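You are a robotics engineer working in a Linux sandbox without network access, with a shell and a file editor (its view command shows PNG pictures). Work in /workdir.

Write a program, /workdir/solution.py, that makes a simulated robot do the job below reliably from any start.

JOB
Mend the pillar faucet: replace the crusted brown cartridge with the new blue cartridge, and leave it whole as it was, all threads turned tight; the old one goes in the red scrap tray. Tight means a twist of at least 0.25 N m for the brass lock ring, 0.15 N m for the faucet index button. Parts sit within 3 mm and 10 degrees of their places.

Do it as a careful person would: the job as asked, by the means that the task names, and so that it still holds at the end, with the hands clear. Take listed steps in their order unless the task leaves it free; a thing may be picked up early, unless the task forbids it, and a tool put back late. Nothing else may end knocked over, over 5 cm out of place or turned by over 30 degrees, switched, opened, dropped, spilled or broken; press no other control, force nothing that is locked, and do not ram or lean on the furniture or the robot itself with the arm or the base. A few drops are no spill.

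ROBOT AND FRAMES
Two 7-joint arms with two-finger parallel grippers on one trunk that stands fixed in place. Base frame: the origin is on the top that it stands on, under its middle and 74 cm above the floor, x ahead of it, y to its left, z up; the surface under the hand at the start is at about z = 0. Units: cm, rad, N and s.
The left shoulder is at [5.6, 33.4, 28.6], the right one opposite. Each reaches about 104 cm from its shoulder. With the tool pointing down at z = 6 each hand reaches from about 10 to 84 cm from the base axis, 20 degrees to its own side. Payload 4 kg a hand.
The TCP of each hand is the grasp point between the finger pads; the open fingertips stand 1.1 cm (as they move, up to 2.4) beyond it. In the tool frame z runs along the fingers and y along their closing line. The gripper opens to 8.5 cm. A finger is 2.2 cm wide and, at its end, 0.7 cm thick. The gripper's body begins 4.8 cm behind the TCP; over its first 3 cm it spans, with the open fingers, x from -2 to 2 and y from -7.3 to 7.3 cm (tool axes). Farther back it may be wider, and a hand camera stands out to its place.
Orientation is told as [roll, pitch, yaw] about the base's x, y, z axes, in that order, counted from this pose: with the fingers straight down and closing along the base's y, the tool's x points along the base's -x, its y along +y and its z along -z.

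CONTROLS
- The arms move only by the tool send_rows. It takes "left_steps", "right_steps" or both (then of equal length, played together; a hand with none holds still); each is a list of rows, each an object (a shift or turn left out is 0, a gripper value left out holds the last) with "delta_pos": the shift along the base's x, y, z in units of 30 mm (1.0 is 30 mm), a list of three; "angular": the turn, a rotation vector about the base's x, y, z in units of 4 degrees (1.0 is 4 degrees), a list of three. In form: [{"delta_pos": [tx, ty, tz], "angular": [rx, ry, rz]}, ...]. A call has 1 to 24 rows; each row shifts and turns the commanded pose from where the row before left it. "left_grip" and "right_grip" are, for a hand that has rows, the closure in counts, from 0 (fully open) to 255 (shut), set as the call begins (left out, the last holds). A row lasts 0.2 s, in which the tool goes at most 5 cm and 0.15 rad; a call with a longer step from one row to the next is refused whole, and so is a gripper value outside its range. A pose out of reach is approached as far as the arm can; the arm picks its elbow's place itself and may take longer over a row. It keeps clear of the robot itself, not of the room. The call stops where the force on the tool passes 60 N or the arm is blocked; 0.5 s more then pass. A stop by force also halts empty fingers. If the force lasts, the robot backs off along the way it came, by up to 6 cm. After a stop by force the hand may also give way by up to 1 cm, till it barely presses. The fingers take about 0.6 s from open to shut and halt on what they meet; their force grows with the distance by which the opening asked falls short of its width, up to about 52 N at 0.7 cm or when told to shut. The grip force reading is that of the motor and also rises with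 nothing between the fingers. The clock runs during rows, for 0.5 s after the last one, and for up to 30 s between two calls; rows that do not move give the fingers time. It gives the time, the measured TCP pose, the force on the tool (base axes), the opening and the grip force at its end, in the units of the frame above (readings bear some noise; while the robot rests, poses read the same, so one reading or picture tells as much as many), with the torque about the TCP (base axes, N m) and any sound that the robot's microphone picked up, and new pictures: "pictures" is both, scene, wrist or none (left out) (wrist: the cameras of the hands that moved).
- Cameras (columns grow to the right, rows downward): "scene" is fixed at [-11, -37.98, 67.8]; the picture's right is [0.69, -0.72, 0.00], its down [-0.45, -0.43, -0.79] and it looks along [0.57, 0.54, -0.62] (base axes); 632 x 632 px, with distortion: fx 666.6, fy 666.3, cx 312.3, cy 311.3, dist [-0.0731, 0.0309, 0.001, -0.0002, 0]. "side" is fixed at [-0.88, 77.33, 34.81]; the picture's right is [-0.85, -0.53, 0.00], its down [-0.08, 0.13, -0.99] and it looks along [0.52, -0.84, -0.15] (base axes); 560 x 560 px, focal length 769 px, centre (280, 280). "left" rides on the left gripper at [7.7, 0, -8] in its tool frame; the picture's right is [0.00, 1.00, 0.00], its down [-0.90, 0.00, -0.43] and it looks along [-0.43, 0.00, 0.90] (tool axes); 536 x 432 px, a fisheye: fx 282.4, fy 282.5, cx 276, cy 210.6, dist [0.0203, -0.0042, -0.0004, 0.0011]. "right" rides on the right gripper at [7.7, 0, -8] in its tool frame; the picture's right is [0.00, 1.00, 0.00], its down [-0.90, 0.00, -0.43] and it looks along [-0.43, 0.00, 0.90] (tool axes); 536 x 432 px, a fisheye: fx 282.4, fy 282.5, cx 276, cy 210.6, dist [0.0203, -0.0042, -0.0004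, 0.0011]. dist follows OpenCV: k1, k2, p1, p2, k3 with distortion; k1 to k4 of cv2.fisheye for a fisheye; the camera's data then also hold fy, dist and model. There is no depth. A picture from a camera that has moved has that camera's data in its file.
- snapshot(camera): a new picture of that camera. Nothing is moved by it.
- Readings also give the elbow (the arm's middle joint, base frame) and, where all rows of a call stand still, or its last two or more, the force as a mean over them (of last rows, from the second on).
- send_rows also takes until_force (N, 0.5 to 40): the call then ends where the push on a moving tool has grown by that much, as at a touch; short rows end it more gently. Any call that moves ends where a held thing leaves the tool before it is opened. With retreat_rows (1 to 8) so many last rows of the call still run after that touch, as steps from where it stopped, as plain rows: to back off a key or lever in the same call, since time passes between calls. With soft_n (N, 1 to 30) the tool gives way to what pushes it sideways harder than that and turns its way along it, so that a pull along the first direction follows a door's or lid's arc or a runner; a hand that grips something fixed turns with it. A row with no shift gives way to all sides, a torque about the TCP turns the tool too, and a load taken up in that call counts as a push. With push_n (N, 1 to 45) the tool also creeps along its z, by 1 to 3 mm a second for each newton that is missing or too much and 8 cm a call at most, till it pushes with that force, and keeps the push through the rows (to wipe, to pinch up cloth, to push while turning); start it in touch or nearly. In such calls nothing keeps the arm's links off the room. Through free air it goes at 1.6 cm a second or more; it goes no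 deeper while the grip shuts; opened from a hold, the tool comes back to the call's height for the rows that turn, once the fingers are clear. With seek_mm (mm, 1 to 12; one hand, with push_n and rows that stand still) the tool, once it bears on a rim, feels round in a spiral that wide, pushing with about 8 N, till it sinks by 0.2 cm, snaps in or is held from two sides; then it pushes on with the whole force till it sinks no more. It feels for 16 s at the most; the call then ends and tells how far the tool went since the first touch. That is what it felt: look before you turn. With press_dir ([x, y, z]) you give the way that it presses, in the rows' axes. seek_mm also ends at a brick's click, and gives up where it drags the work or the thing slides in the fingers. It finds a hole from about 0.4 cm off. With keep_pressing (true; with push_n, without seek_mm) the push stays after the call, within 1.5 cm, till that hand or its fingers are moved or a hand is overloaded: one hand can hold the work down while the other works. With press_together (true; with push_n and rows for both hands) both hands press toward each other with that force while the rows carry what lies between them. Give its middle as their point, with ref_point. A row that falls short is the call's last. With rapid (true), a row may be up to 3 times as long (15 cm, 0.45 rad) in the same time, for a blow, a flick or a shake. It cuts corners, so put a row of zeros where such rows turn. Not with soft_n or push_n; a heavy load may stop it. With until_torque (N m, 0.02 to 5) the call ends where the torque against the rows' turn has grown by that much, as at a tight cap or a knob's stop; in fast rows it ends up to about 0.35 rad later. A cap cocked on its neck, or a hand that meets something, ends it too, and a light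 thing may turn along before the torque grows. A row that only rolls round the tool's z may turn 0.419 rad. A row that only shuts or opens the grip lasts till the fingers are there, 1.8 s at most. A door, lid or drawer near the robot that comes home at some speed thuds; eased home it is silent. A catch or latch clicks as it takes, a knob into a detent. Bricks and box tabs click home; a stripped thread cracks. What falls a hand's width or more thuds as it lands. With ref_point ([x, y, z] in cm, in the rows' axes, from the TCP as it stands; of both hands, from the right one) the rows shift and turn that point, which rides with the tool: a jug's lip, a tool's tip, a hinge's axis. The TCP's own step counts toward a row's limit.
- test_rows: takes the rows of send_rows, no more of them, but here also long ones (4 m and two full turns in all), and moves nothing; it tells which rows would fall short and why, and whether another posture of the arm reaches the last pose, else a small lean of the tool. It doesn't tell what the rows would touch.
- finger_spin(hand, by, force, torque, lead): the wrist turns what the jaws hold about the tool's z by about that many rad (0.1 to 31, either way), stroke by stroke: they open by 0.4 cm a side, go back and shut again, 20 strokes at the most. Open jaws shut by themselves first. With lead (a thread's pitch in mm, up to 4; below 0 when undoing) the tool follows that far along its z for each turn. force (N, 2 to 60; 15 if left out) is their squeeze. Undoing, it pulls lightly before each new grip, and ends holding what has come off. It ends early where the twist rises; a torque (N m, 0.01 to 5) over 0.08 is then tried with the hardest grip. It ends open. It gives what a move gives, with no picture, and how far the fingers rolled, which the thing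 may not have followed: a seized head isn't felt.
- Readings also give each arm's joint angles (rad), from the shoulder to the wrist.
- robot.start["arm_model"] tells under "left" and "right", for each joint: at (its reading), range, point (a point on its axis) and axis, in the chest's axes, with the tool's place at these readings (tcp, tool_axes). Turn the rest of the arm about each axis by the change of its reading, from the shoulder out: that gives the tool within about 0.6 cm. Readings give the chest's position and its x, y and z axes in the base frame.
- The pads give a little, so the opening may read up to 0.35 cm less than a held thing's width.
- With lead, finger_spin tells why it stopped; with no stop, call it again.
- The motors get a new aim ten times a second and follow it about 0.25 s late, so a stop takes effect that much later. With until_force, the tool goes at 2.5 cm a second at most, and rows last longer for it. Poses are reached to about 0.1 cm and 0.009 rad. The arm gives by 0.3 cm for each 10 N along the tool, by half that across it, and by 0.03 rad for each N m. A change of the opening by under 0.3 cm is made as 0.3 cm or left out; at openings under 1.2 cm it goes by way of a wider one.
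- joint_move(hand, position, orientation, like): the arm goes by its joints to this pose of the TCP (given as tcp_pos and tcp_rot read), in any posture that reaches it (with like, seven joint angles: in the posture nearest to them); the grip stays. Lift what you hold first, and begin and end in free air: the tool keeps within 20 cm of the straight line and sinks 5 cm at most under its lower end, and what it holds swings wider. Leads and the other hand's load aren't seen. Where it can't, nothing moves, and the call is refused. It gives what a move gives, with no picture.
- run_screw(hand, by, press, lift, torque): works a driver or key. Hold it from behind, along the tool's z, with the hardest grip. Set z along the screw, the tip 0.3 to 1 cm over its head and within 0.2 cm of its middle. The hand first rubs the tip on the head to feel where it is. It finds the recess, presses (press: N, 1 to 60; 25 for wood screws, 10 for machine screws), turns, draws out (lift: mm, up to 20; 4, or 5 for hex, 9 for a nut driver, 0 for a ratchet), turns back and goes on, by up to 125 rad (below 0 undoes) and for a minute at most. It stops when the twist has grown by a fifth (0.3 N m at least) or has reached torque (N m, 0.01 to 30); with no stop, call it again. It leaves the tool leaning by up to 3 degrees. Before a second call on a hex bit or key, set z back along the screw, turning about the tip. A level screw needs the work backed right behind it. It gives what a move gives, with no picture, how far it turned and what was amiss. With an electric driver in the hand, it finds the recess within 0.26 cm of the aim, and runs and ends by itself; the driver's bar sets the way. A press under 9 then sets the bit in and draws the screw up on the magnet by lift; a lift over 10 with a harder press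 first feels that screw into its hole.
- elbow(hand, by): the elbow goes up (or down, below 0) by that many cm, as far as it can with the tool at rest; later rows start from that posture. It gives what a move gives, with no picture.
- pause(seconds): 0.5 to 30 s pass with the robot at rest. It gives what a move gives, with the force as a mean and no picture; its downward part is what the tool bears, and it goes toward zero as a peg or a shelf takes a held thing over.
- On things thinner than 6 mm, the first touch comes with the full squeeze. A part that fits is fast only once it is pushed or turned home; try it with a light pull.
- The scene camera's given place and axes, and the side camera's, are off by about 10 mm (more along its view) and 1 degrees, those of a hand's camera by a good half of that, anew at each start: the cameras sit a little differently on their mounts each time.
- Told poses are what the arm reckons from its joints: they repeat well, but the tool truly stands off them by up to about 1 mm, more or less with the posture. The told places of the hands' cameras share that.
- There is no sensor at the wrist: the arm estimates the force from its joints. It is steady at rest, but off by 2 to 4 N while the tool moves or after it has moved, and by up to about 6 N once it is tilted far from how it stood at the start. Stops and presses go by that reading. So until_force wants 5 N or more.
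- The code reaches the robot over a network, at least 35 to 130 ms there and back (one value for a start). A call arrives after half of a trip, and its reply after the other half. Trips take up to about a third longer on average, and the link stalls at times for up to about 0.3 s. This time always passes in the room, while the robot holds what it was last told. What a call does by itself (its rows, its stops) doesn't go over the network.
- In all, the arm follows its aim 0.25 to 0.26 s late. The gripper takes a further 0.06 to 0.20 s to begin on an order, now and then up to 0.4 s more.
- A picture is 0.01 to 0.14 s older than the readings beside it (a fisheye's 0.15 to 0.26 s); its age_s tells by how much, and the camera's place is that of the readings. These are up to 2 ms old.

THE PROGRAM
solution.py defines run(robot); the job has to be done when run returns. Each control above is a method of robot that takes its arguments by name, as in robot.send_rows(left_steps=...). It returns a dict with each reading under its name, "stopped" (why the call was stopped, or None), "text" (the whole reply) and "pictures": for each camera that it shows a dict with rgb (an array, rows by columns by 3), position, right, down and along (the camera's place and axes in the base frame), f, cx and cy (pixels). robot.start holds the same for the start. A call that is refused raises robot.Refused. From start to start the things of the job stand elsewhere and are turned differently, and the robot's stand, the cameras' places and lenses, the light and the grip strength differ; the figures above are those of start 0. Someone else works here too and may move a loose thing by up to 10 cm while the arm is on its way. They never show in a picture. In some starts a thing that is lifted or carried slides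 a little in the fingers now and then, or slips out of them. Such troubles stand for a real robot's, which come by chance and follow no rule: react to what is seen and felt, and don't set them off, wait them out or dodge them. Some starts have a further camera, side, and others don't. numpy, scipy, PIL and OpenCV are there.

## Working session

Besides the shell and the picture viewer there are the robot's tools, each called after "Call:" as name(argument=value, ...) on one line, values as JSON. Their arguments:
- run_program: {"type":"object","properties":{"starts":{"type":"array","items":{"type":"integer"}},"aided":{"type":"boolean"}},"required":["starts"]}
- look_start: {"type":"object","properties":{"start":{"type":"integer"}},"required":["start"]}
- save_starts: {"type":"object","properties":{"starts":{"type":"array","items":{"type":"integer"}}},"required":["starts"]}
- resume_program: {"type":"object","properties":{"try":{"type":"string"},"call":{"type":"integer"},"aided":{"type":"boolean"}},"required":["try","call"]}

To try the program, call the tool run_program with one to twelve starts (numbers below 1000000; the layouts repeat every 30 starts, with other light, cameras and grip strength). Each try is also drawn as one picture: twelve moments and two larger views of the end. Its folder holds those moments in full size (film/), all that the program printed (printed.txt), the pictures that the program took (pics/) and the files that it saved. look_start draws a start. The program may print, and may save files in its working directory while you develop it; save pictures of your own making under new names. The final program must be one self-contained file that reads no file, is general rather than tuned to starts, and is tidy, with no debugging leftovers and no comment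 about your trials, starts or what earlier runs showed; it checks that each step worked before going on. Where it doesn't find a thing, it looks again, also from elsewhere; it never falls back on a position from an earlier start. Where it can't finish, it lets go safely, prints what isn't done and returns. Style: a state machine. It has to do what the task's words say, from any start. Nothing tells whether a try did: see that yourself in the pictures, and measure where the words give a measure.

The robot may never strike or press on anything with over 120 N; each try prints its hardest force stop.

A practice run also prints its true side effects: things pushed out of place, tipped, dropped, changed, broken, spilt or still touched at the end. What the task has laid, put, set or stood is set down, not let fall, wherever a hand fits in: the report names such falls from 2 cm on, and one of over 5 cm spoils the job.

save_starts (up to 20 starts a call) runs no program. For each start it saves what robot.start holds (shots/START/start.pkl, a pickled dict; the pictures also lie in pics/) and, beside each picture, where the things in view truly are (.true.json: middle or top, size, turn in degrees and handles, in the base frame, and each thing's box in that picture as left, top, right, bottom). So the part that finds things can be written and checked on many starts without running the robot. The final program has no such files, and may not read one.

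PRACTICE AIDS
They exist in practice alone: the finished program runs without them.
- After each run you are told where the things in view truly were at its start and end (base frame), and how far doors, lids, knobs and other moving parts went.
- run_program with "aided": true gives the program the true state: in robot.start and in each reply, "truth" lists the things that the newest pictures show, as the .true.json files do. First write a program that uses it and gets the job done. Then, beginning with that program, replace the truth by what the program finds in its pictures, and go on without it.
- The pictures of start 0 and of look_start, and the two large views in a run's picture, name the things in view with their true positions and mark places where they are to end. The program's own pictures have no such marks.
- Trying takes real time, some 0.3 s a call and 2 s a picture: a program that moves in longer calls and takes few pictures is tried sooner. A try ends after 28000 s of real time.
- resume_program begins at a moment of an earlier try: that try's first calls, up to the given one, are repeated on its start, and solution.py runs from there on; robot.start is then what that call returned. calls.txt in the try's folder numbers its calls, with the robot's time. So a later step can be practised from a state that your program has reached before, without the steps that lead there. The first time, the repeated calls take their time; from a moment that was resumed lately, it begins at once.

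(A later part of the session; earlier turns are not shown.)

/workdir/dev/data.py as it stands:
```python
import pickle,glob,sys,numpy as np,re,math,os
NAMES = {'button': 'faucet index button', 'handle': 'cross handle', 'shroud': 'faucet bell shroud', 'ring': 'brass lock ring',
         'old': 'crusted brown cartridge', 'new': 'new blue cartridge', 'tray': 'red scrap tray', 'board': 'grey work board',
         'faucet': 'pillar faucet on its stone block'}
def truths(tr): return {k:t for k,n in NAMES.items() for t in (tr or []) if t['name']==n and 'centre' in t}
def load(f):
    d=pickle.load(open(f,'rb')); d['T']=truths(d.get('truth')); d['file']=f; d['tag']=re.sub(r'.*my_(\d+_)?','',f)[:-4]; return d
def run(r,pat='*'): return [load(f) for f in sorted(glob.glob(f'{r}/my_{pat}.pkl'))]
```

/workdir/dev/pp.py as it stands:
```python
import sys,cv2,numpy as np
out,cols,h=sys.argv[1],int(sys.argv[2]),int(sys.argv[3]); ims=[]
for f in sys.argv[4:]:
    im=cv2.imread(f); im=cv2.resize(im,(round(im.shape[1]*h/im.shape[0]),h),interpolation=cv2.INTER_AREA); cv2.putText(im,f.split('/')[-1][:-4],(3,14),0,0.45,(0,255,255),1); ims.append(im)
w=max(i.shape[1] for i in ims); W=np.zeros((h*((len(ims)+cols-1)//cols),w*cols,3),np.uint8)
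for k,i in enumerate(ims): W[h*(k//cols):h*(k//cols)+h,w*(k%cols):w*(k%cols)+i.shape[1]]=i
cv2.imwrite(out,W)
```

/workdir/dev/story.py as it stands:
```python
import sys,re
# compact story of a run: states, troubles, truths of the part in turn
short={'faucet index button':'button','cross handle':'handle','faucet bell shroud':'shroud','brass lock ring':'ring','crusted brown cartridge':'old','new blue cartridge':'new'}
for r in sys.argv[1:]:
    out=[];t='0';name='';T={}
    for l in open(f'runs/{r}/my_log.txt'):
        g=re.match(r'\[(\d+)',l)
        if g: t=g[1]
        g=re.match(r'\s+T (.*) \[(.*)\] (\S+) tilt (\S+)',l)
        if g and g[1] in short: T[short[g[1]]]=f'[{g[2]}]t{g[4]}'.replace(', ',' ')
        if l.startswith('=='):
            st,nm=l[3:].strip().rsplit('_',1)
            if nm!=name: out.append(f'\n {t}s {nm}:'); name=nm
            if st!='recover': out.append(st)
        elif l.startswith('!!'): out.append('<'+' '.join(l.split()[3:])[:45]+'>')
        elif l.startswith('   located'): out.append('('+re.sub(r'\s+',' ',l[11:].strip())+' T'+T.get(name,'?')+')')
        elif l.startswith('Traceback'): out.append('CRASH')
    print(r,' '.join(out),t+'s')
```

View /workdir/runs/037_start109/film.png

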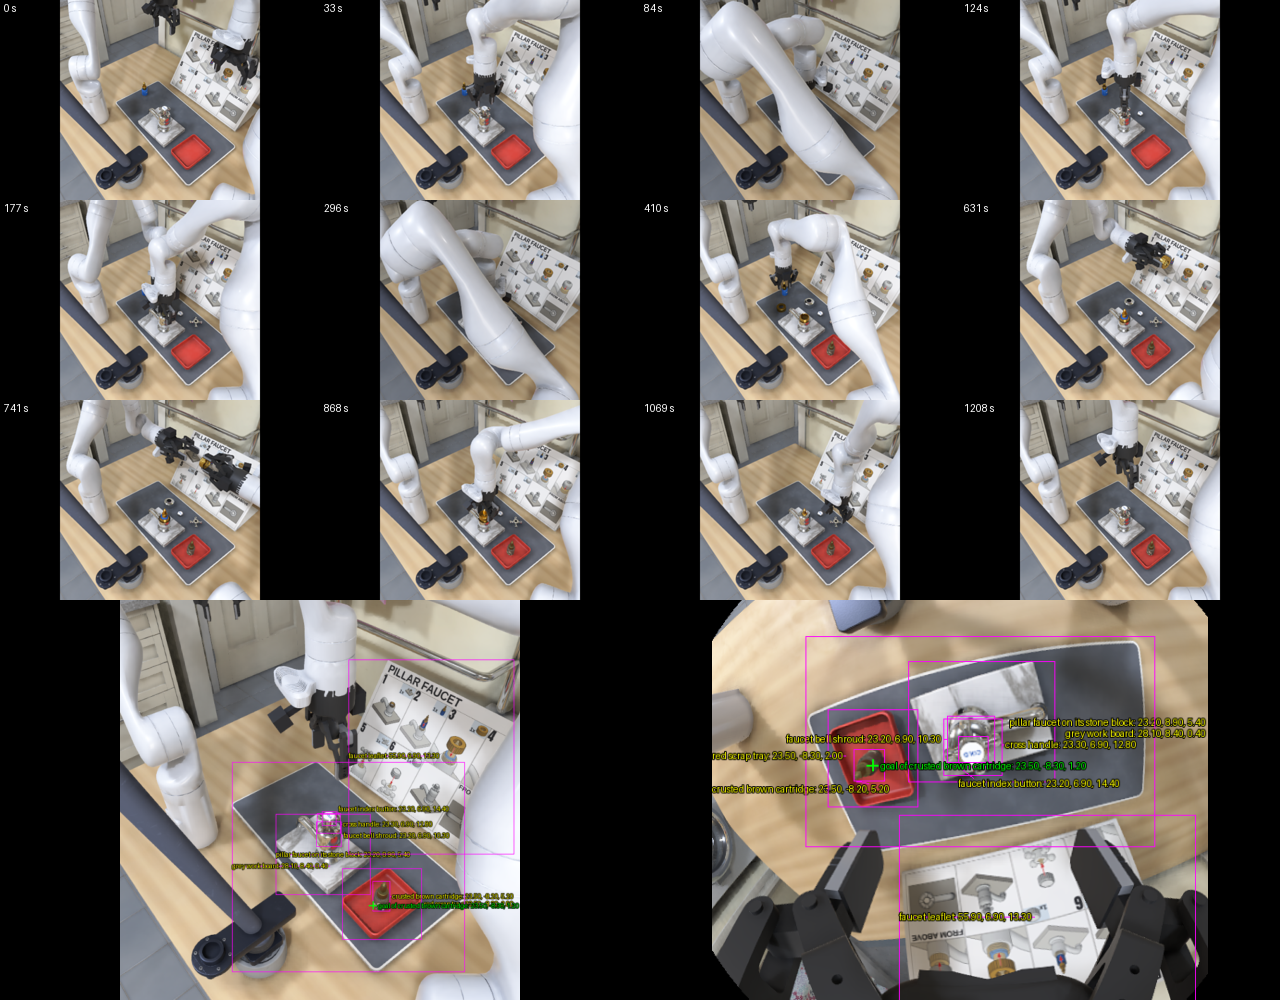

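Call:
run_program(starts=[105,109,113], aided=true)

```text
start 105: the program ran to its end; ended at 863 s after 497 calls; force stops 0; side effects: none; picture: runs/038_start105/film.png
truly, at the start (base frame, cm): pillar faucet on its stone block middle [20.9, -1.8, 5.4], turned -99.0 degrees; new blue cartridge middle [18.0, 12.6, 4.8], turned 110.0 degrees; cross handle middle [20.6, -3.7, 12.8], turned -99.0 degrees; faucet bell shroud middle [20.6, -3.7, 10.3], turned -99.0 degrees; faucet index button middle [20.6, -3.7, 14.4], turned -99.0 degrees; crusted brown cartridge middle [20.6, -3.7, 10.7], turned -99.0 degrees; red scrap tray top [20.8, -17.4, 1.2], turned -89.0 degrees; left sliding door middle [70.0, 2.0, 29.5], slid to 51.9 (shut 0.0, open 51.9); faucet leaflet middle [50.9, -5.2, 13.3], turned -92.0 degrees; red scrap tray middle [20.8, -17.4, 2.0], turned -89.0 degrees
truly, at the end (base frame, cm): pillar faucet on its stone block middle [20.9, -1.8, 5.4], turned -99.0 degrees; new blue cartridge middle [20.5, -3.7, 10.7], turned -99.0 degrees; cross handle middle [20.6, -3.7, 12.8], turned -99.0 degrees; faucet bell shroud middle [20.6, -3.8, 10.3], turned -98.0 degrees; faucet index button middle [20.6, -3.8, 14.4], turned -101.0 degrees; crusted brown cartridge middle [22.1, -15.8, 5.2], turned -114.0 degrees; red scrap tray top [20.8, -17.3, 1.2], turned -89.0 degrees; grey work board middle [24.0, -0.3, 0.4], turned -89.0 degrees; red scrap tray middle [20.8, -17.3, 2.0], turned -89.0 degrees; faucet leaflet middle [50.9, -5.2, 13.3], turned -92.0 degrees
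truly, parts that move: left sliding door slides from 0 (shut) to 519 (open) mm: 519 at the start, 519 to 519 on the way, 519 at the end

start 109: the program ran to its end; ended at 886 s after 512 calls; force stops 0; side effects: none; picture: runs/038_start109/film.png
truly, at the start (base frame, cm): pillar faucet on its stone block middle [23.2, 8.8, 5.4], turned -89.0 degrees; new blue cartridge middle [31.2, 30.3, 4.8], turned 24.0 degrees; cross handle middle [23.2, 6.8, 12.8], turned -89.0 degrees; faucet bell shroud middle [23.2, 6.8, 10.3], turned -89.0 degrees; faucet index button middle [23.2, 6.8, 14.4], turned -89.0 degrees; red scrap tray top [23.5, -8.4, 1.2], turned -94.0 degrees; red scrap tray middle [23.5, -8.4, 2.0], turned -94.0 degrees; faucet leaflet middle [55.9, 6.9, 13.3], turned -91.0 degrees; grey work board middle [28.1, 8.3, 0.4], turned -94.0 degrees; left sliding door middle [75.0, 12.0, 29.5], slid to 51.9 (shut 0.0, open 51.9)
truly, at the end (base frame, cm): pillar faucet on its stone block middle [23.3, 8.9, 5.4], turned -89.0 degrees; new blue cartridge middle [23.4, 6.9, 10.7], turned -89.0 degrees; cross handle middle [23.4, 6.9, 12.8], turned -89.0 degrees; faucet bell shroud middle [23.3, 6.9, 10.3], turned -89.0 degrees; faucet index button middle [23.3, 6.9, 14.4], turned -101.0 degrees; crusted brown cartridge middle [23.5, -8.2, 5.2], turned -105.0 degrees; red scrap tray top [23.5, -8.3, 1.2], turned -94.0 degrees; grey work board middle [28.2, 8.4, 0.4], turned -94.0 degrees; red scrap tray middle [23.5, -8.3, 2.0], turned -94.0 degrees; faucet leaflet middle [55.9, 6.9, 13.3], turned -91.0 degrees
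truly, parts that move: left sliding door slides from 0 (shut) to 519 (open) mm: 519 at the start, 519 to 519 on the way, 519 at the end

start 113: the program ran to its end; ended at 957 s after 558 calls; force stops 0; side effects: none; picture: runs/038_start113/film.png
truly, at the start (base frame, cm): pillar faucet on its stone block middle [32.3, 7.3, 5.4], turned -89.0 degrees; new blue cartridge middle [21.1, 22.4, 4.8], turned -101.0 degrees; cross handle middle [32.3, 5.3, 12.8], turned -89.0 degrees; faucet bell shroud middle [32.3, 5.3, 10.3], turned -89.0 degrees; faucet index button middle [32.3, 5.3, 14.4], turned -89.0 degrees; red scrap tray top [29.4, -8.5, 1.2], turned -91.0 degrees; faucet leaflet middle [59.4, 6.2, 13.3], turned -91.0 degrees; grey work board middle [33.2, 8.4, 0.4], turned -91.0 degrees; red scrap tray middle [29.4, -8.5, 2.0], turned -91.0 degrees; left sliding door middle [80.0, 17.0, 29.5], slid to 51.9 (shut 0.0, open 51.9)
truly, at the end (base frame, cm): pillar faucet on its stone block middle [32.1, 7.1, 5.4], turned -88.0 degrees; new blue cartridge middle [32.2, 5.1, 10.7], turned -89.0 degrees; cross handle middle [32.2, 5.1, 12.8], turned -90.0 degrees; faucet bell shroud middle [32.2, 5.1, 10.3], turned -89.0 degrees; faucet index button middle [32.2, 5.1, 14.4], turned -95.0 degrees; crusted brown cartridge middle [29.3, -8.4, 5.2], turned -104.0 degrees; red scrap tray top [29.5, -8.4, 1.2], turned -91.0 degrees; grey work board middle [33.3, 8.5, 0.4], turned -91.0 degrees; red scrap tray middle [29.5, -8.4, 2.0], turned -91.0 degrees; faucet leaflet middle [59.4, 6.2, 13.3], turned -91.0 degrees
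truly, parts that move: left sliding door slides from 0 (shut) to 519 (open) mm: 519 at the start, 519 to 519 on the way, 519 at the end
!! TAKE_OFF ring the part slipped out of the fingers
!! PICK ring the lock ring is no longer where it was
```

```bash
cd /workdir && ./final.sh >/dev/null; cmp solution.py dev/final_037.py && echo restored; python dev/story.py 038_start105 038_start109 038_start113; for s in 105 109 113; do echo == $s; grep -v send_rows runs/037_start$s/calls.txt | awk '{printf "%s ", $0; printf "| "}' | cut -c1-3000; echo; done; head -5 runs/037_start105/calls.txt
```

```text
restored
038_start105 
 0s button: survey take_off put_away 
 123s handle: take_off put_away 
 156s shroud: take_off put_away 
 229s ring: take_off put_away 
 331s old: take_off put_away 
 404s new: pick place fasten 
 511s ring: pick place fasten 
 652s shroud: pick place fasten 
 706s handle: pick place fasten 
 745s button: pick place fasten 
 857s None: finish 863s
038_start109 
 0s button: survey take_off put_away 
 123s handle: take_off put_away 
 155s shroud: take_off put_away 
 228s ring: take_off put_away 
 328s old: take_off put_away 
 399s new: pick put_away pick place fasten 
 541s ring: pick place fasten 
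 677s shroud: pick place fasten 
 731s handle: pick place fasten 
 767s button: pick place fasten 
 877s None: finish 885s
038_start113 
 0s button: survey take_off put_away 
 126s handle: take_off put_away 
 157s shroud: take_off put_away 
 226s ring: take_off <the part slipped out of the fingers> locate take_off put_away 
 372s old: take_off put_away 
 446s new: pick place fasten 
 550s ring: pick <the lock ring is no longer where it was> locate (ring [40.91 -8.63] 176 T[40.9 -8.7 1.7]t0) pick place fasten 
 716s shroud: pick place fasten 
 774s handle: pick place fasten 
 834s button: pick place fasten 
 948s None: finish 957s
== 105
3 11.2 s joint_move | 7 13.9 s snapshot | 10 17.7 s snapshot | 13 20.7 s snapshot | 15 24.8 s elbow | 17 26.1 s snapshot | 19 30.1 s elbow | 21 31.3 s snapshot | 24 37.5 s snapshot | 60 112.9 s elbow | 62 114.1 s snapshot | 69 127.3 s snapshot | 73 131.4 s snapshot | 84 146.1 s snapshot | 91 159.2 s snapshot | 95 163.7 s snapshot | 110 209.2 s joint_move | 112 213.0 s elbow | 114 214.2 s snapshot | 121 227.8 s snapshot | 125 235.4 s snapshot | 162 316.5 s elbow | 164 317.7 s snapshot | 171 331.3 s snapshot | 175 335.6 s snapshot | 192 382.0 s joint_move | 195 385.9 s snapshot | 201 397.1 s snapshot | 205 401.8 s snapshot | 207 406.2 s elbow | 210 410.8 s snapshot | 213 415.3 s elbow | 216 419.9 s snapshot | 219 423.1 s elbow | 222 427.7 s snapshot | 225 432.4 s elbow | 228 437.0 s snapshot | 231 442.8 s elbow | 234 447.4 s snapshot | 238 457.3 s elbow | 241 461.9 s snapshot | 251 477.4 s snapshot | 273 510.4 s snapshot | 278 518.9 s snapshot | 283 524.0 s snapshot | 286 526.1 s snapshot | 289 528.5 s snapshot | 291 531.8 s elbow | 293 533.0 s snapshot | 295 537.9 s elbow | 297 539.1 s snapshot | 300 542.5 s snapshot | 304 551.2 s snapshot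 | 309 559.6 s snapshot | 319 571.7 s snapshot | 366 671.2 s elbow | 368 672.5 s snapshot | 372 680.0 s snapshot | 381 691.5 s snapshot | 398 720.9 s snapshot | 403 730.0 s snapshot | 412 740.7 s snapshot | 432 770.4 s snapshot | 437 779.6 s snapshot | 446 789.2 s snapshot | 

== 109
3 5.9 s joint_move | 7 8.6 s snapshot | 10 12.2 s snapshot | 12 15.4 s elbow | 14 16.6 s snapshot | 16 20.9 s elbow | 18 22.1 s snapshot | 20 26.4 s elbow | 22 27.6 s snapshot | 25 33.9 s snapshot | 60 104.7 s elbow | 62 105.9 s snapshot | 69 118.8 s snapshot | 73 122.9 s snapshot | 83 137.3 s elbow | 85 138.5 s snapshot | 92 151.3 s snapshot | 96 155.6 s snapshot | 105 173.7 s elbow | 107 178.8 s elbow | 115 209.0 s joint_move | 118 211.6 s snapshot | 125 224.8 s snapshot | 129 229.9 s snapshot | 164 306.7 s elbow | 166 308.0 s snapshot | 173 321.1 s snapshot | 177 325.5 s snapshot | 183 337.7 s elbow | 185 343.6 s elbow | 187 348.3 s elbow | 196 376.1 s joint_move | 199 380.1 s snapshot | 205 391.1 s snapshot | 209 396.1 s snapshot | 213 403.6 s snapshot | 224 416.4 s snapshot | 230 427.6 s snapshot | 234 432.6 s snapshot | 236 436.3 s elbow | 239 440.9 s snapshot | 244 447.9 s snapshot | 247 452.9 s elbow | 250 457.5 s snapshot | 253 462.8 s elbow | 256 467.3 s snapshot | 259 471.3 s elbow | 262 475.8 s snapshot | 267 486.9 s snapshot | 277 500.0 s snapshot | 301 538.9 s elbow | 303 540.2 s snapshot | 308 549.8 s snapshot | 314 556.9 s snapshot | 317 559.4 s snapshot | 320 562.4 s snapshot | 322 565.7 s elbow | 324 567.0 s snapshot | 327 570.0 s snapshot | 329 573.4 s elbow | 331 574.6 s snapshot | 335 582.9 s snapshot | 350 618.4 s elbow | 360 640.0 s elbow | 369 668.2 s joint_move | 372 676.1 s elbow | 374 677.4 s snapshot | 377 679.5 s snapshot | 380 681.8 s snapshot | 382 684.8 s elbow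 | 384 686.0 s snapshot | 387 690.4 s snapshot | 389 693.9 s elbow | 391 695.1 s snapshot | 395 703.6 s snapshot | 410 739.7 s elbow | 419 760.4 s elbow | 428 788.4 s joint_move | 431 796.4 s elbow | 433 797.6 s snapshot | 436 800.7 s snapshot | 439 803.1 s snapshot | 441 807.1 s elbow | 443 808.3 s snapshot | 446 812.5 s snapshot | 448 816.4 s elbow | 450 817.6 s snapshot | 453 826.4 s elbow | 455 827.6 s snapshot | 460 836.1 s snapshot | 471 853.1 s snapshot | 523 955.4 s elbow | 525 956.6 s snapshot | 529 964.3 s snapshot | 541 978.3 s snapshot | 544 981.4 s snapshot | 547 983.7 s snapshot | 549 988.1 s elbow | 551 989.3 s snapshot | 553 993.9 s elbow | 555 995.1 s snapshot | 558 998.0 s snapshot | 562 1006.4 s snapshot | 566 1016.6 s snapshot | 575 1029.0 s snapshot | 592 1058.7 s snapshot | 594 1061.9 s elbow | 598 1069.5 s snapshot | 607 1080.6 s snapshot | 619 1098.5 s snapshot | 624 1107.4 s snapshot | 634 1118.7 s snapshot | 680 1202.9 s elbow | 682 1208.2 s elbow | 

== 113
3 7.9 s joint_move | 7 10.6 s snapshot | 10 14.1 s snapshot | 12 17.3 s elbow | 14 18.5 s snapshot | 16 23.1 s elbow | 18 24.3 s snapshot | 20 28.6 s elbow | 22 29.8 s snapshot | 25 36.1 s snapshot | 60 106.0 s elbow | 62 107.2 s snapshot | 69 120.4 s snapshot | 73 124.7 s snapshot | 84 139.2 s snapshot | 91 152.1 s snapshot | 95 156.5 s snapshot | 101 169.5 s elbow | 111 202.6 s joint_move | 114 205.5 s snapshot | 121 218.8 s snapshot | 125 225.1 s snapshot | 160 303.0 s elbow | 162 304.2 s snapshot | 169 317.2 s snapshot | 173 321.9 s snapshot | 179 334.1 s elbow | 181 340.4 s elbow | 190 369.3 s joint_move | 195 373.2 s snapshot | 198 375.8 s snapshot | 201 378.3 s snapshot | 203 381.1 s elbow | 205 382.3 s snapshot | 207 387.0 s elbow | 209 388.2 s snapshot | 211 391.5 s elbow | 213 392.7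 s snapshot | 218 403.6 s snapshot | 221 409.0 s snapshot | 223 412.0 s elbow | 225 415.2 s elbow | 228 418.2 s snapshot | 230 421.9 s elbow | 232 423.1 s snapshot | 235 426.2 s snapshot | 237 430.2 s elbow | 239 431.4 s snapshot | 244 440.9 s snapshot | 248 448.8 s snapshot | 252 458.1 s snapshot | 255 466.0 s snapshot | 267 486.4 s elbow | 269 492.6 s elbow | 277 514.7 s joint_move | 281 518.2 s snapshot | 284 520.9 s snapshot | 286 524.4 s elbow | 288 525.6 s snapshot | 291 528.5 s snapshot | 293 532.5 s elbow | 295 533.7 s snapshot | 298 537.1 s snapshot | 303 547.9 s snapshot | 305 553.7 s elbow | 307 554.9 s snapshot | 310 560.9 s elbow | 313 565.4 s snapshot | 315 568.5 s elbow | 317 569.7 s snapshot | 320 572.7 s snapshot | 322 576.7 s elbow | 324 577.9 s snapshot | 329 587.4 s snapshot | 333 593.7 s snapshot | 337 603.0 s snapshot | 340 610.7 s snapshot | 352 633.9 s elbow | 354 640.2 s elbow | 364 671.4 s joint_move | 367 674.0 s snapshot | 373 684.7 s snapshot | 377 689.4 s snapshot | 381 694.8 s snapshot | 384 699.1 s elbow | 387 703.7 s snapshot | 390 708.0 s elbow | 393 712.6 s snapshot | 396 716.3 s elbow | 399 720.9 s snapshot | 402 725.7 s elbow | 405 730.3 s snapshot | 410 740.0 s snapshot | 419 750.6 s snapshot | 442 786.0 s elbow | 444 787.2 s snapshot | 449 795.8 s snapshot | 460 808.4 s snapshot | 509 906.5 s snapshot | 512 915.5 s elbow | 514 916.7 s snapshot | 523 927.9 s snapshot | 546 963.7 s snapshot | 551 972.7 s snapshot | 560 983.3 s snapshot | 570 999.0 s snapshot | 575 1008.0 s snapshot | 584 1018.8 s snapshot | 651 1132.7 s elbow | 653 1137.8 s elbow | 

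1 0.8 s send_rows
2 6.2 s send_rows
3 11.2 s joint_move
4 11.9 s send_rows
5 12.7 s send_rows
```

```bash
cd /workdir && P=runs/037_start109/pics; ls $P | grep png | tr '\n' ' '; python dev/pp.py /tmp/a.png 4 300 $P/303_right.png $P/308_right.png $P/314_right.png $P/317_right.png $P/320_right.png $P/324_right.png $P/327_right.png $P/335_right.png $P/374_right.png $P/380_right.png $P/384_right.png $P/395_right.png $P/433_right.png $P/439_right.png $P/455_right.png $P/460_right.png
```

```text
000_left.png 000_right.png 000_scene.png 000_side.png 008_right.png 012_right.png 017_right.png 022_right.png 027_right.png 031_right.png 079_right.png 088_right.png 092_right.png 107_right.png 115_right.png 119_right.png 146_right.png 154_right.png 158_right.png 200_right.png 208_right.png 212_right.png 237_right.png 244_right.png 248_right.png 252_right.png 264_right.png 270_right.png 275_right.png 280_right.png 285_right.png 292_right.png 298_right.png 304_right.png 310_right.png 320_right.png 348_right.png 353_right.png 359_right.png 362_right.png 365_right.png 370_right.png 373_right.png 377_right.png 381_right.png 423_right.png 426_right.png 429_right.png 433_right.png 436_right.png 440_right.png 445_right.png 485_right.png 488_right.png 491_right.png 495_right.png 498_right.png 502_right.png 508_right.png 513_right.png 524_right.png 580_right.png 585_right.png 597_right.png 600_right.png 603_right.png 607_right.png 611_right.png 614_right.png 618_right.png 623_right.png 632_right.png 649_right.png 656_right.png 665_right.png 677_right.png 682_right.png 692_right.png [ WARN:0@0.013] global loadsave.cpp:275 findDecoder imread_('runs/037_start109/pics/303_right.png'): can't open/read file: check file path/integrity
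Traceback (most recent call last):
  File "/workdir/dev/pp.py", line 4, in <module>
    im=cv2.imread(f); im=cv2.resize(im,(round(im.shape[1]*h/im.shape[0]),h),interpolation=cv2.INTER_AREA); cv2.putText(im,f.split('/')[-1][:-4],(3,14),0,0.45,(0,255,255),1); ims.append(im)
                                              ^^^^^^^^
AttributeError: 'NoneType' object has no attribute 'shape'
```

View /tmp/a.png

```text
The path /tmp/a.png does not exist. Please provide a valid path.
```

```bash
cd /workdir && P=runs/037_start109/pics; python dev/pp.py /tmp/a.png 4 320 $(for n in 212 348 353 359 362 365 370 373 381 423 426 429 433 445 485 513; do echo $P/${n}_right.png; done)
```

```text
(no output)
```

View /tmp/a.png

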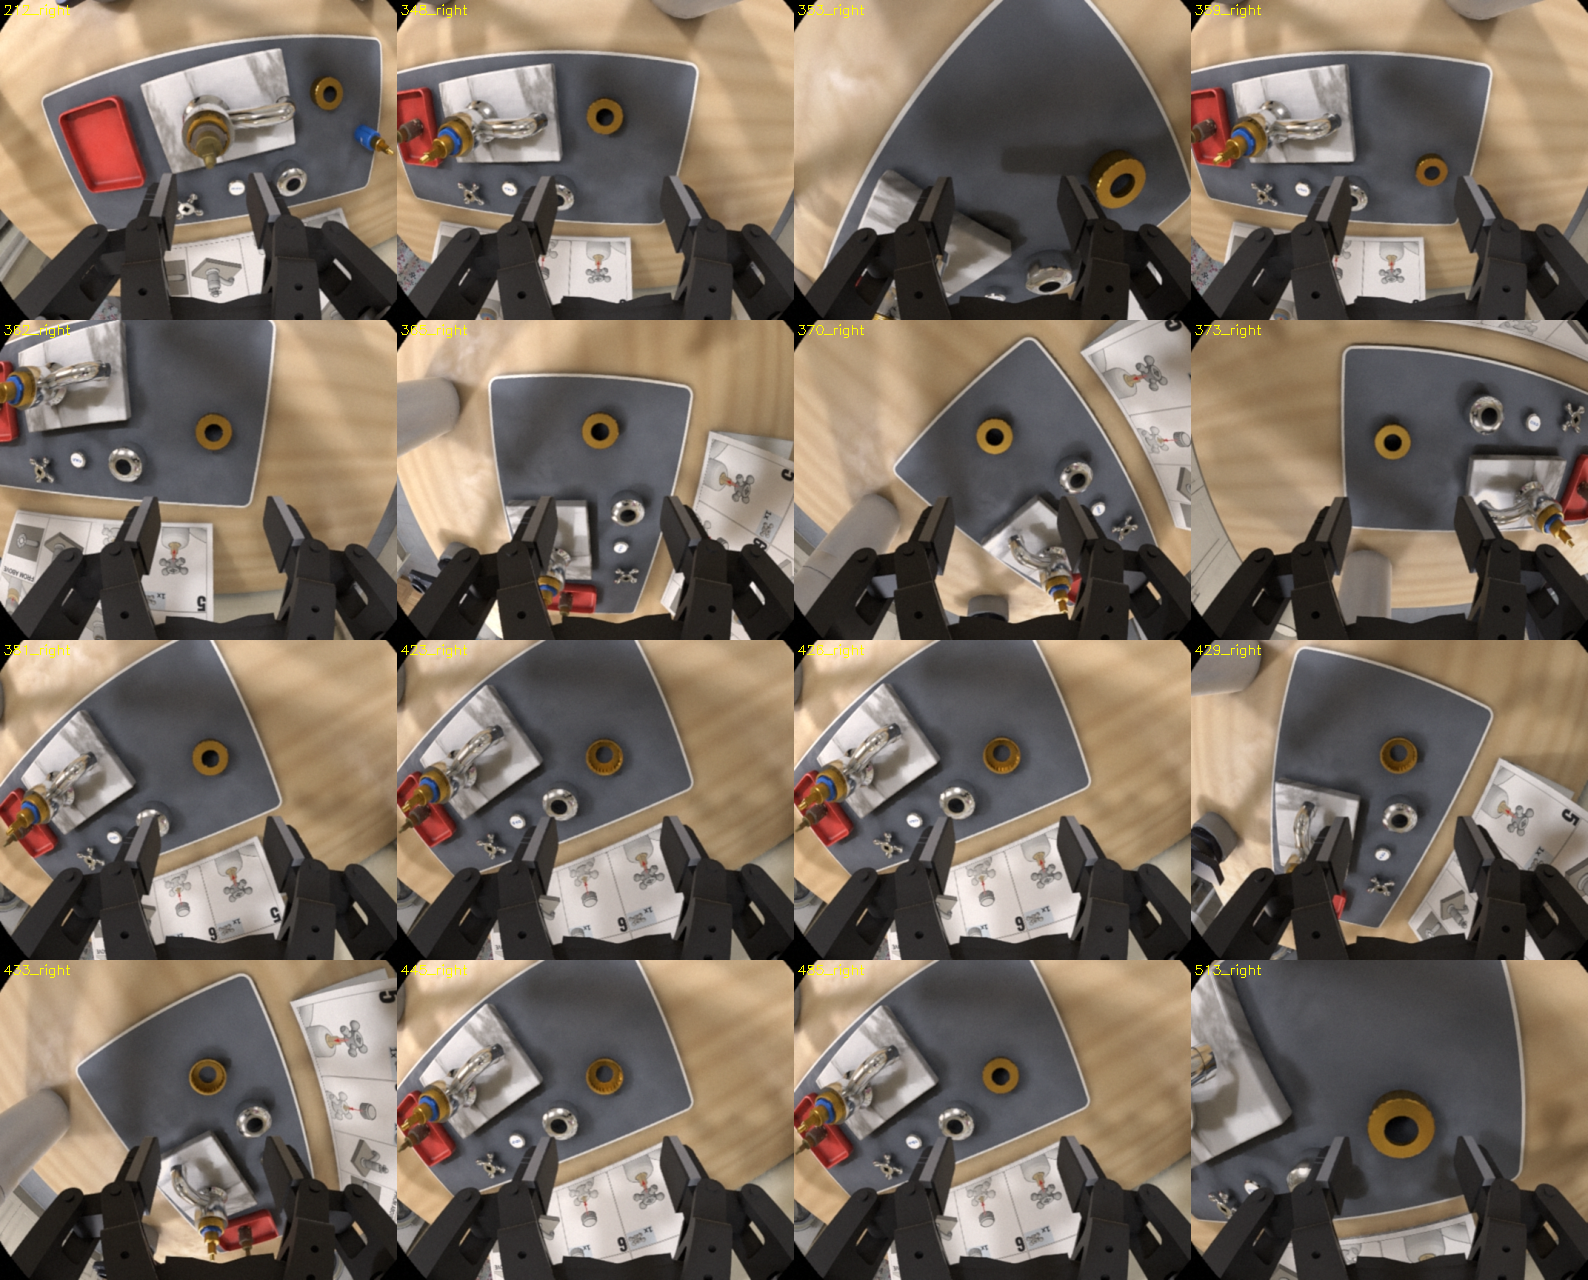

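```bash
cd /workdir && ls dev | tr '\n' ' '; cat runs/037_start109/pics/362_right.json | head -c 900; echo; ls runs/037_start113/pics | grep right.png | tr '\n' ' '; ls runs/037_start105/pics | grep right.png | tr '\n' ' '
```

```text
arm.py data.py droptest.py e1.py ed.py env.py fault.py final_037.py flip.py ik.py kin.py lg.py lib.py meet.py mont.py mounts.pkl parktest.py pm.py post.py pp.py short.py slides.py src_031 src_036 src_before_locate stats.py story.py t1.py t10.py t11.py t12.py t13.py t14.py t15.py t16.py t17.py t18.py t19.py t2.py t20.py t21.py t22.py t3.py t4.py t5.py t6.py t7.py t8.py t9.py tw.py vs.py yaws.py yaws2.py {"position": [24.03, 27.23, 27.37], "right": [-0.0037, 1.0, 0.0029], "down": [0.9019, 0.002, 0.4321], "along": [0.4321, 0.0042, -0.9018], "f": 282.4, "cx": 276.0, "cy": 210.6, "fy": 282.5, "dist": [0.0203, -0.0042, -0.0004, 0.0011], "model": "fisheye", "age_s": 0.215}
000_right.png 008_right.png 012_right.png 016_right.png 021_right.png 026_right.png 030_right.png 078_right.png 087_right.png 091_right.png 104_right.png 112_right.png 117_right.png 140_right.png 148_right.png 153_right.png 195_right.png 203_right.png 207_right.png 231_right.png 235_right.png 238_right.png 242_right.png 246_right.png 250_right.png 256_right.png 259_right.png 267_right.png 271_right.png 274_right.png 278_right.png 284_right.png 288_right.png 292_right.png 296_right.png 324_right.png 327_right.png 331_right.png 334_right.png 338_right.png 341_right.png 347_right.png 351_right.png 357_right.png 361_right.png 364_right.png 369_right.png 374_right.png 378_right.png 382_right.png 386_right.png 414_right.png 421_right.png 425_right.png 429_right.png 435_right.png 441_right.png 448_right.png 454_right.png 459_right.png 468_right.png 494_right.png 500_right.png 511_right.png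 562_right.png 567_right.png 576_right.png 600_right.png 605_right.png 615_right.png 625_right.png 630_right.png 639_right.png 000_right.png 009_right.png 013_right.png 016_right.png 021_right.png 026_right.png 030_right.png 080_right.png 089_right.png 093_right.png 106_right.png 114_right.png 119_right.png 142_right.png 150_right.png 155_right.png 199_right.png 207_right.png 211_right.png 234_right.png 240_right.png 244_right.png 250_right.png 256_right.png 263_right.png 269_right.png 275_right.png 283_right.png 293_right.png 317_right.png 322_right.png 327_right.png 330_right.png 333_right.png 338_right.png 342_right.png 345_right.png 349_right.png 354_right.png 365_right.png 417_right.png 421_right.png 430_right.png 448_right.png 454_right.png 463_right.png 484_right.png 489_right.png 498_right.png 
```

```bash
cd /workdir && P=runs/037_start113/pics; python dev/pp.py /tmp/a.png 4 320 $(for n in 207 231 238 242 256 267 284 296 324 327 331 347 364 378 386 414; do echo $P/${n}_right.png; done); cat dev/t22.py | head -60
```

```text
from env import *
import env, collections
L=[]; env.LOG=lambda *a: L.append(' '.join(map(str,a)))
fit=lambda: float(L[-1].split('fit')[1][:5])
res=collections.defaultdict(list)
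for r in sorted(glob.glob('runs/03[2356]_*')):
    b=None
    first=run(r,'*_survey_*')
    T={}
    for d in first: 
        for k,v in d['T'].items(): T.setdefault(k,v)
    if not all(k in T for k in ('faucet','board','tray')): print('skip',r); continue
    for k in ('button','handle','shroud','ring','old'):
        ds=run(r,'*_put_away_'+k)
        ds=[d for d in ds if d['tcp'][2]<16 and k in d['T']]
        if not ds: continue
        d=ds[0]; dd=dict(T={**T,**d['T']})
        b=Bench(); b.faucet=tpose(dd,'faucet'); b.board=tpose(dd,'board'); b.board.yaw=np.pi/2+wrap(b.board.yaw-np.pi/2,np.pi); b.tray=tpose(dd,'tray')
        v=View(d,d['mount']); t=tpose(d,k); near=Pose(d['tcp'][:2],t.yaw)
        p=find_part(v,b,k,near,1.5); f=fit()
        o=[f, 9 if p is None else float(distance(p.xy,t.xy))]
        if k=='old':
            q=MARKS['tray'].find(v,BOARD_TOP,b.tray,12.0,swing=0.7); o+=[fit(), 9 if q is None else float(distance(q.xy,b.tray.xy))]
        res[k].append(o)
        if p is None: print(r,k,o)
for k,v in res.items(): v=np.array(v); print(k,len(v),MARKS[k].least_fit,np.percentile(v,[0,5,50,95,100],axis=0).T.round(2).tolist())
```

View /tmp/a.png

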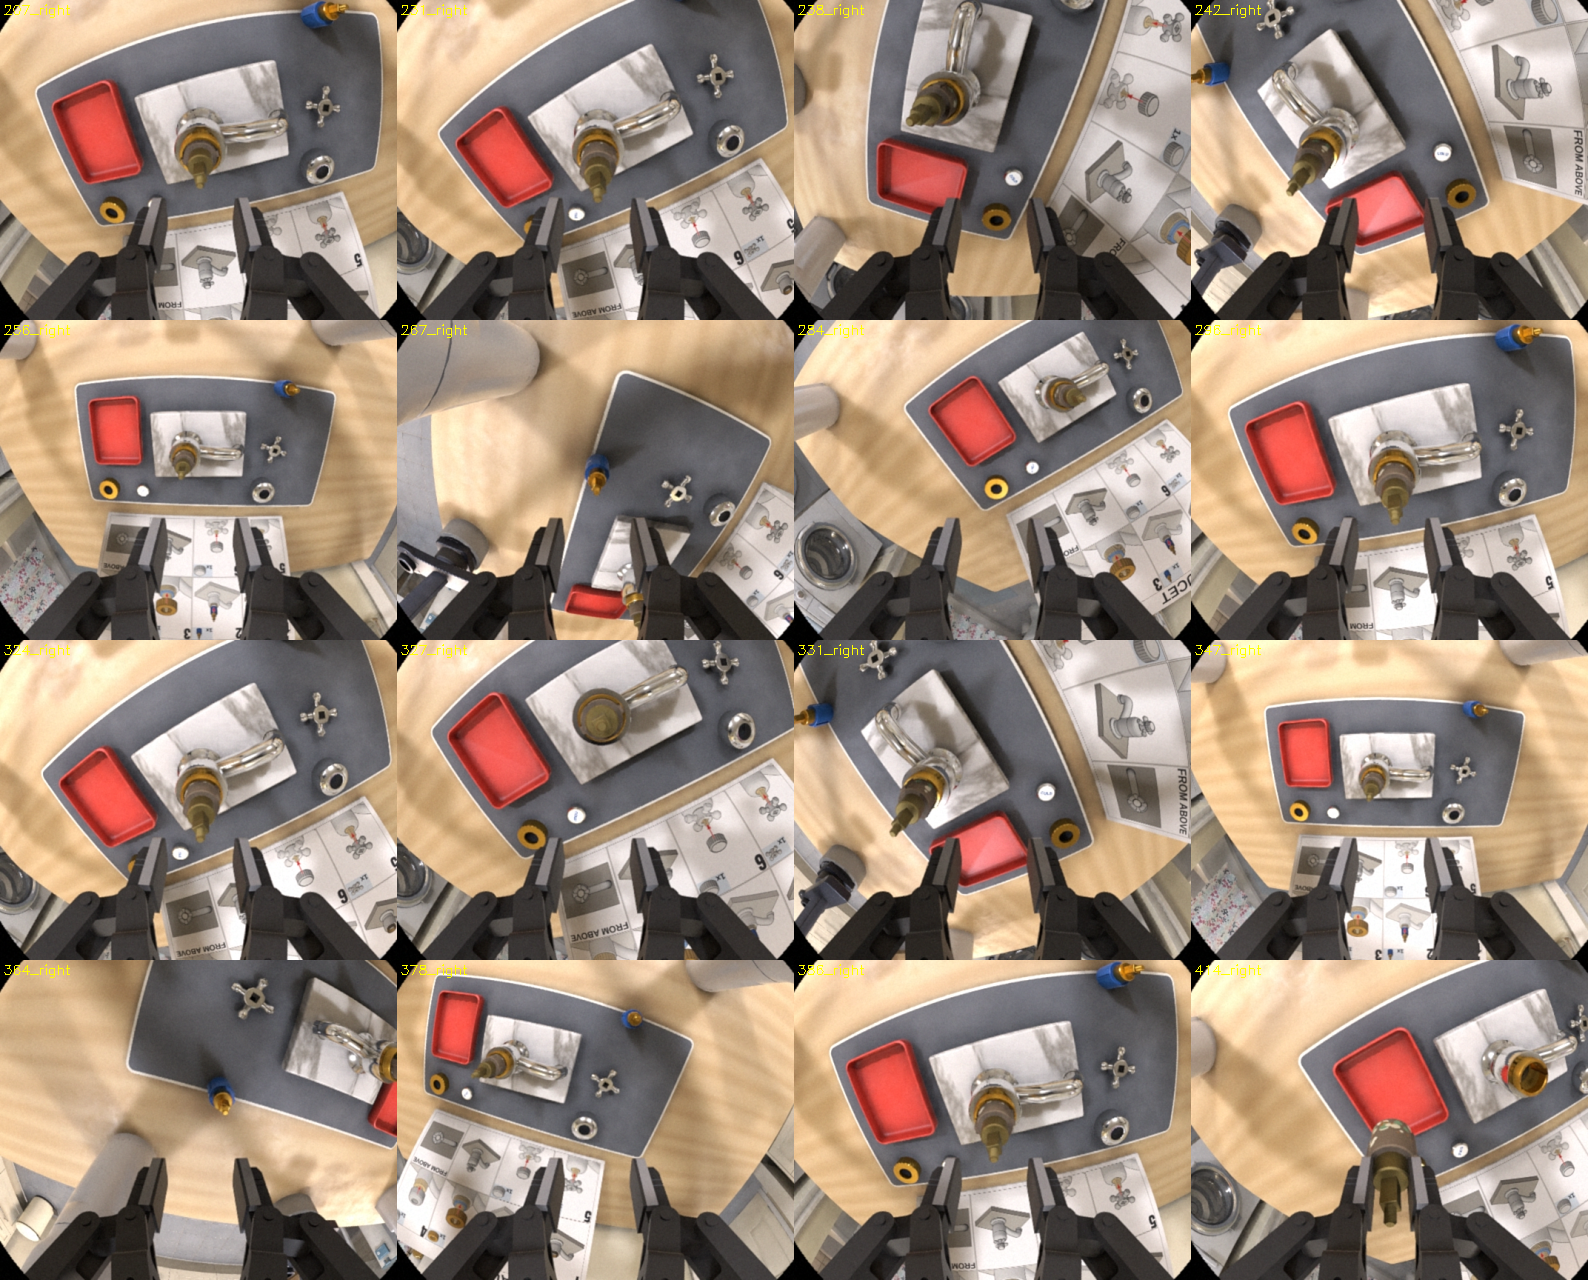

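```bash
cd /workdir && cat dev/env.py; grep -n "DEV" src/*.py | cut -c1-220; sed -n 170,196p runs/037_start113/calls.txt | tr '\n' '|'; sed -n 258,282p runs/037_start113/calls.txt | tr '\n' '|'
```

```text
import sys,os; sys.path.insert(0,'/workdir/dev')
from data import *
src=''.join(open('/workdir/src/'+f).read() for f in ('a_head.py','b_arm.py','d_room.py','c_sight.py','c_eye.py') if os.path.exists('/workdir/src/'+f))
exec(compile(src,'sol','exec'))
LOG=lambda *a: None
def tpose(d,k):
    t=d['T'][k]; yaw=wrap(math.radians(t['yaw'])+(0 if k=='tray' else math.pi)); xy=np.array(t['centre'][:2],float)
    return Pose(xy-2*heading(yaw) if k=='faucet' else xy,yaw)
def draw(d,v,items,sc=2,crop=None):
    im=cv2.resize(np.ascontiguousarray(d['rgb'][:,:,::-1]),None,fx=sc,fy=sc,interpolation=cv2.INTER_CUBIC)
    for pts,col in items:
        for p in pts:
            if np.all(np.isfinite(p)) and np.abs(p).max()<2000: cv2.circle(im,tuple(np.rint(((p+0.5)*sc-0.5)*16).astype(int).tolist()),16,col,-1,cv2.LINE_AA,4)
    if crop: im=im[crop[1]*sc:crop[3]*sc,crop[0]*sc:crop[2]*sc].copy()
    cv2.putText(im,d['file'].split('start')[-1].replace('my_','')[:-4],(3,14),0,0.45,(0,255,255),1)
    return im
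def sheet(ims,cols,out='/workdir/v/a.png'):
    h=max(i.shape[0] for i in ims);w=max(i.shape[1] for i in ims)
    W=np.zeros((h*((len(ims)+cols-1)//cols),w*cols,3),np.uint8)
    for k,i in enumerate(ims): W[h*(k//cols):h*(k//cols)+i.shape[0],w*(k%cols):w*(k%cols)+i.shape[1]]=i
    cv2.imwrite(out,W)
src/a_head.py:17:import pickle, traceback  # DEV
src/a_head.py:20:def LOG(*a):  # DEV
src/a_head.py:21:    with open('my_log.txt', 'a') as f: print(*a, file=f)  # DEV
src/b_arm.py:109:        self.log(control)  # DEV
src/b_arm.py:121:    def log(self, control):  # DEV
src/b_arm.py:122:        r = self.reply; h = self.hand  # DEV
src/b_arm.py:123:        LOG(f"[{r['time']:.1f}] {h[0]} {getattr(self, 'note', '') or control}: p={r[h+'_tcp_pos']} rot={r[h+'_tcp_rot']} F={r[h+'_contact_force']} Tz={r[h+'_ft_torque'][2]} w={r[h+'_gripper_width']} gf={
src/b_arm.py:124:        self.note = ''  # DEV
src/b_arm.py:125:        for l in r['text'].split('\n'):  # DEV
src/b_arm.py:126:            if not l.startswith(('left_', 'right_', 'time', 'chest')) and 'joints allow' not in l and control != 'elbow': LOG('     |', l[:150])  # DEV
src/b_arm.py:137:            self.note = f"n={len(some)} d={np.round(sum(p[0] for p in some), 2).tolist()} w={sum(p[1] for p in some)[2]:.2f} o={opening}"  # DEV
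src/c_eye.py:20:        self.note(view, pose, fit)  # DEV
src/c_eye.py:25:    def note(self, view, pose, fit):  # DEV
src/c_eye.py:26:        LOG('     find', [k for k, m in MARKS.items() if m is self][0], np.round(pose.xy, 2), round(pose.yaw, 2), f'fit {fit:.2f}', '' if fit >= self.least_fit else 'NO')  # DEV
src/c_eye.py:109:    LOG('     agree', look, len(same), 'of', len(views), np.round([p.xy for p in poses], 2).tolist())  # DEV
src/c_eye.py:122:    LOG('     cross', np.round(xy, 2), np.round(lines @ xy - wanted, 2))  # DEV
src/c_eye.py:142:    LOG('     label', np.round(lettering[::3] * 100).astype(int))  # DEV
src/c_eye.py:151:        self.count, self.known = 0, {}  # DEV
src/c_eye.py:156:        self.save(reply)  # DEV
src/c_eye.py:159:    def save(self, r):  # DEV
src/c_eye.py:160:        d = dict(r['pictures']['right']); d.update(tcp=self.arm.pos, R=self.arm.axes, truth=r.get('truth'), w=self.arm.width, mount=self.mount.copy())  # DEV
src/c_eye.py:161:        pickle.dump(d, open(f'my_{self.count:03d}_{self.tag}.pkl', 'wb')); LOG('   look', self.count); self.count += 1  # DEV
src/c_eye.py:162:        for t in r.get('truth') or []:  # DEV
src/c_eye.py:163:            if 'centre' in t and 'yaw' in t:  # DEV
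src/c_eye.py:164:                old = self.known.get(t['name'])  # DEV
src/c_eye.py:165:                if old is None or np.abs(np.array(old['centre']) - t['centre']).max() > 0.15 or abs(old['yaw'] - t['yaw']) > 1.5 or abs(old['tilt'] - t['tilt']) > 1.5:  # DEV
src/c_eye.py:166:                    LOG('     T', t['name'], t['centre'], t['yaw'], 'tilt', t['tilt']); self.known[t['name']] = t  # DEV
src/c_eye.py:193:        LOG('   calibrated', np.round(state, 3), f'share {share:.2f}')  # DEV
src/c_sight.py:153:        self.last = state, fit.fun  # DEV
src/e_job.py:59:            self.eye.tag = f'{state.name.lower()}_{self.name}'; LOG('==', self.eye.tag)  # DEV
src/e_job.py:64:                LOG('!!', state.name, self.name, trouble); 'test' in str(trouble) or print('!!', state.name, self.name, str(trouble)[:40])  # DEV
src/e_job.py:155:        LOG('   seen', self.name, np.round(seen.xy, 2), round(math.degrees(seen.yaw) - 180, 1))  # DEV
src/e_job.py:171:            LOG('   faucet', np.round(bench.faucet.xy, 2), round(math.degrees(bench.faucet.yaw) - 180, 1))  # DEV
src/e_job.py:264:        LOG('   hold', np.round(self.bench.faucet.local(tips[:2]), 1), round(self.bench.faucet.yaw + math.pi - yaw, 2))  # DEV
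src/e_job.py:271:        self.eye.look()  # DEV
src/e_job.py:411:        LOG('   rests', name, round(arm.pos[2] - rests, 2))  # DEV
src/e_job.py:413:            self.eye.look()  # DEV
src/e_job.py:439:        self.eye.look()  # DEV
src/e_job.py:452:        LOG('   proud', self.name, round(arm.pos[2] - home, 2))  # DEV
src/e_job.py:503:        LOG('   twist', self.name, round(loaded - arm.twist, 2))  # DEV
src/e_job.py:516:        self.eye.look()  # DEV
src/e_job.py:548:                        LOG('   located', look, np.round(pose.xy, 2), round(math.degrees(pose.yaw)))  # DEV
src/e_job.py:609:        self.eye.look()  # DEV
src/e_job.py:613:        self.eye.look()  # DEV
src/e_job.py:636:        self.eye.look()  # DEV
src/e_job.py:648:        self.eye.look()  # DEV
src/e_job.py:655:    try:  # DEV
src/e_job.py:656:        Job(robot).run()  # DEV
src/e_job.py:657:    except Exception as e:  # DEV
src/e_job.py:658:        LOG(traceback.format_exc()); print('CRASH', repr(e))  # DEV
src/e_job.py:659:    return  # DEV
170 318.8 s send_rows|171 320.7 s send_rows|172 321.8 s send_rows|173 321.9 s snapshot|174 322.8 s send_rows|175 323.5 s send_rows|176 326.3 s send_rows|177 327.6 s send_rows|178 332.8 s send_rows|179 334.1 s elbow|180 338.4 s send_rows|181 340.4 s elbow|182 344.0 s send_rows|183 345.9 s send_rows|184 348.0 s send_rows|185 349.2 s send_rows|186 354.5 s send_rows|187 356.5 s send_rows|188 358.3 s send_rows|189 362.4 s send_rows|190 369.3 s joint_move|191 370.5 s send_rows|192 371.2 s send_rows|193 372.0 s send_rows|194 373.2 s send_rows|195 373.2 s snapshot|196 374.6 s send_rows|258 468.8 s send_rows|259 473.2 s send_rows|260 474.0 s send_rows|261 475.3 s send_rows|262 476.1 s send_rows|263 477.6 s send_rows|264 478.6 s send_rows|265 480.0 s send_rows|266 485.1 s send_rows|267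 486.4 s elbow|268 490.5 s send_rows|269 492.6 s elbow|270 496.1 s send_rows|271 497.8 s send_rows|272 499.9 s send_rows|273 501.1 s send_rows|274 502.1 s send_rows|275 503.8 s send_rows|276 507.8 s send_rows|277 514.7 s joint_move|278 515.9 s send_rows|279 517.0 s send_rows|280 518.2 s send_rows|281 518.2 s snapshot|282 519.7 s send_rows|
```

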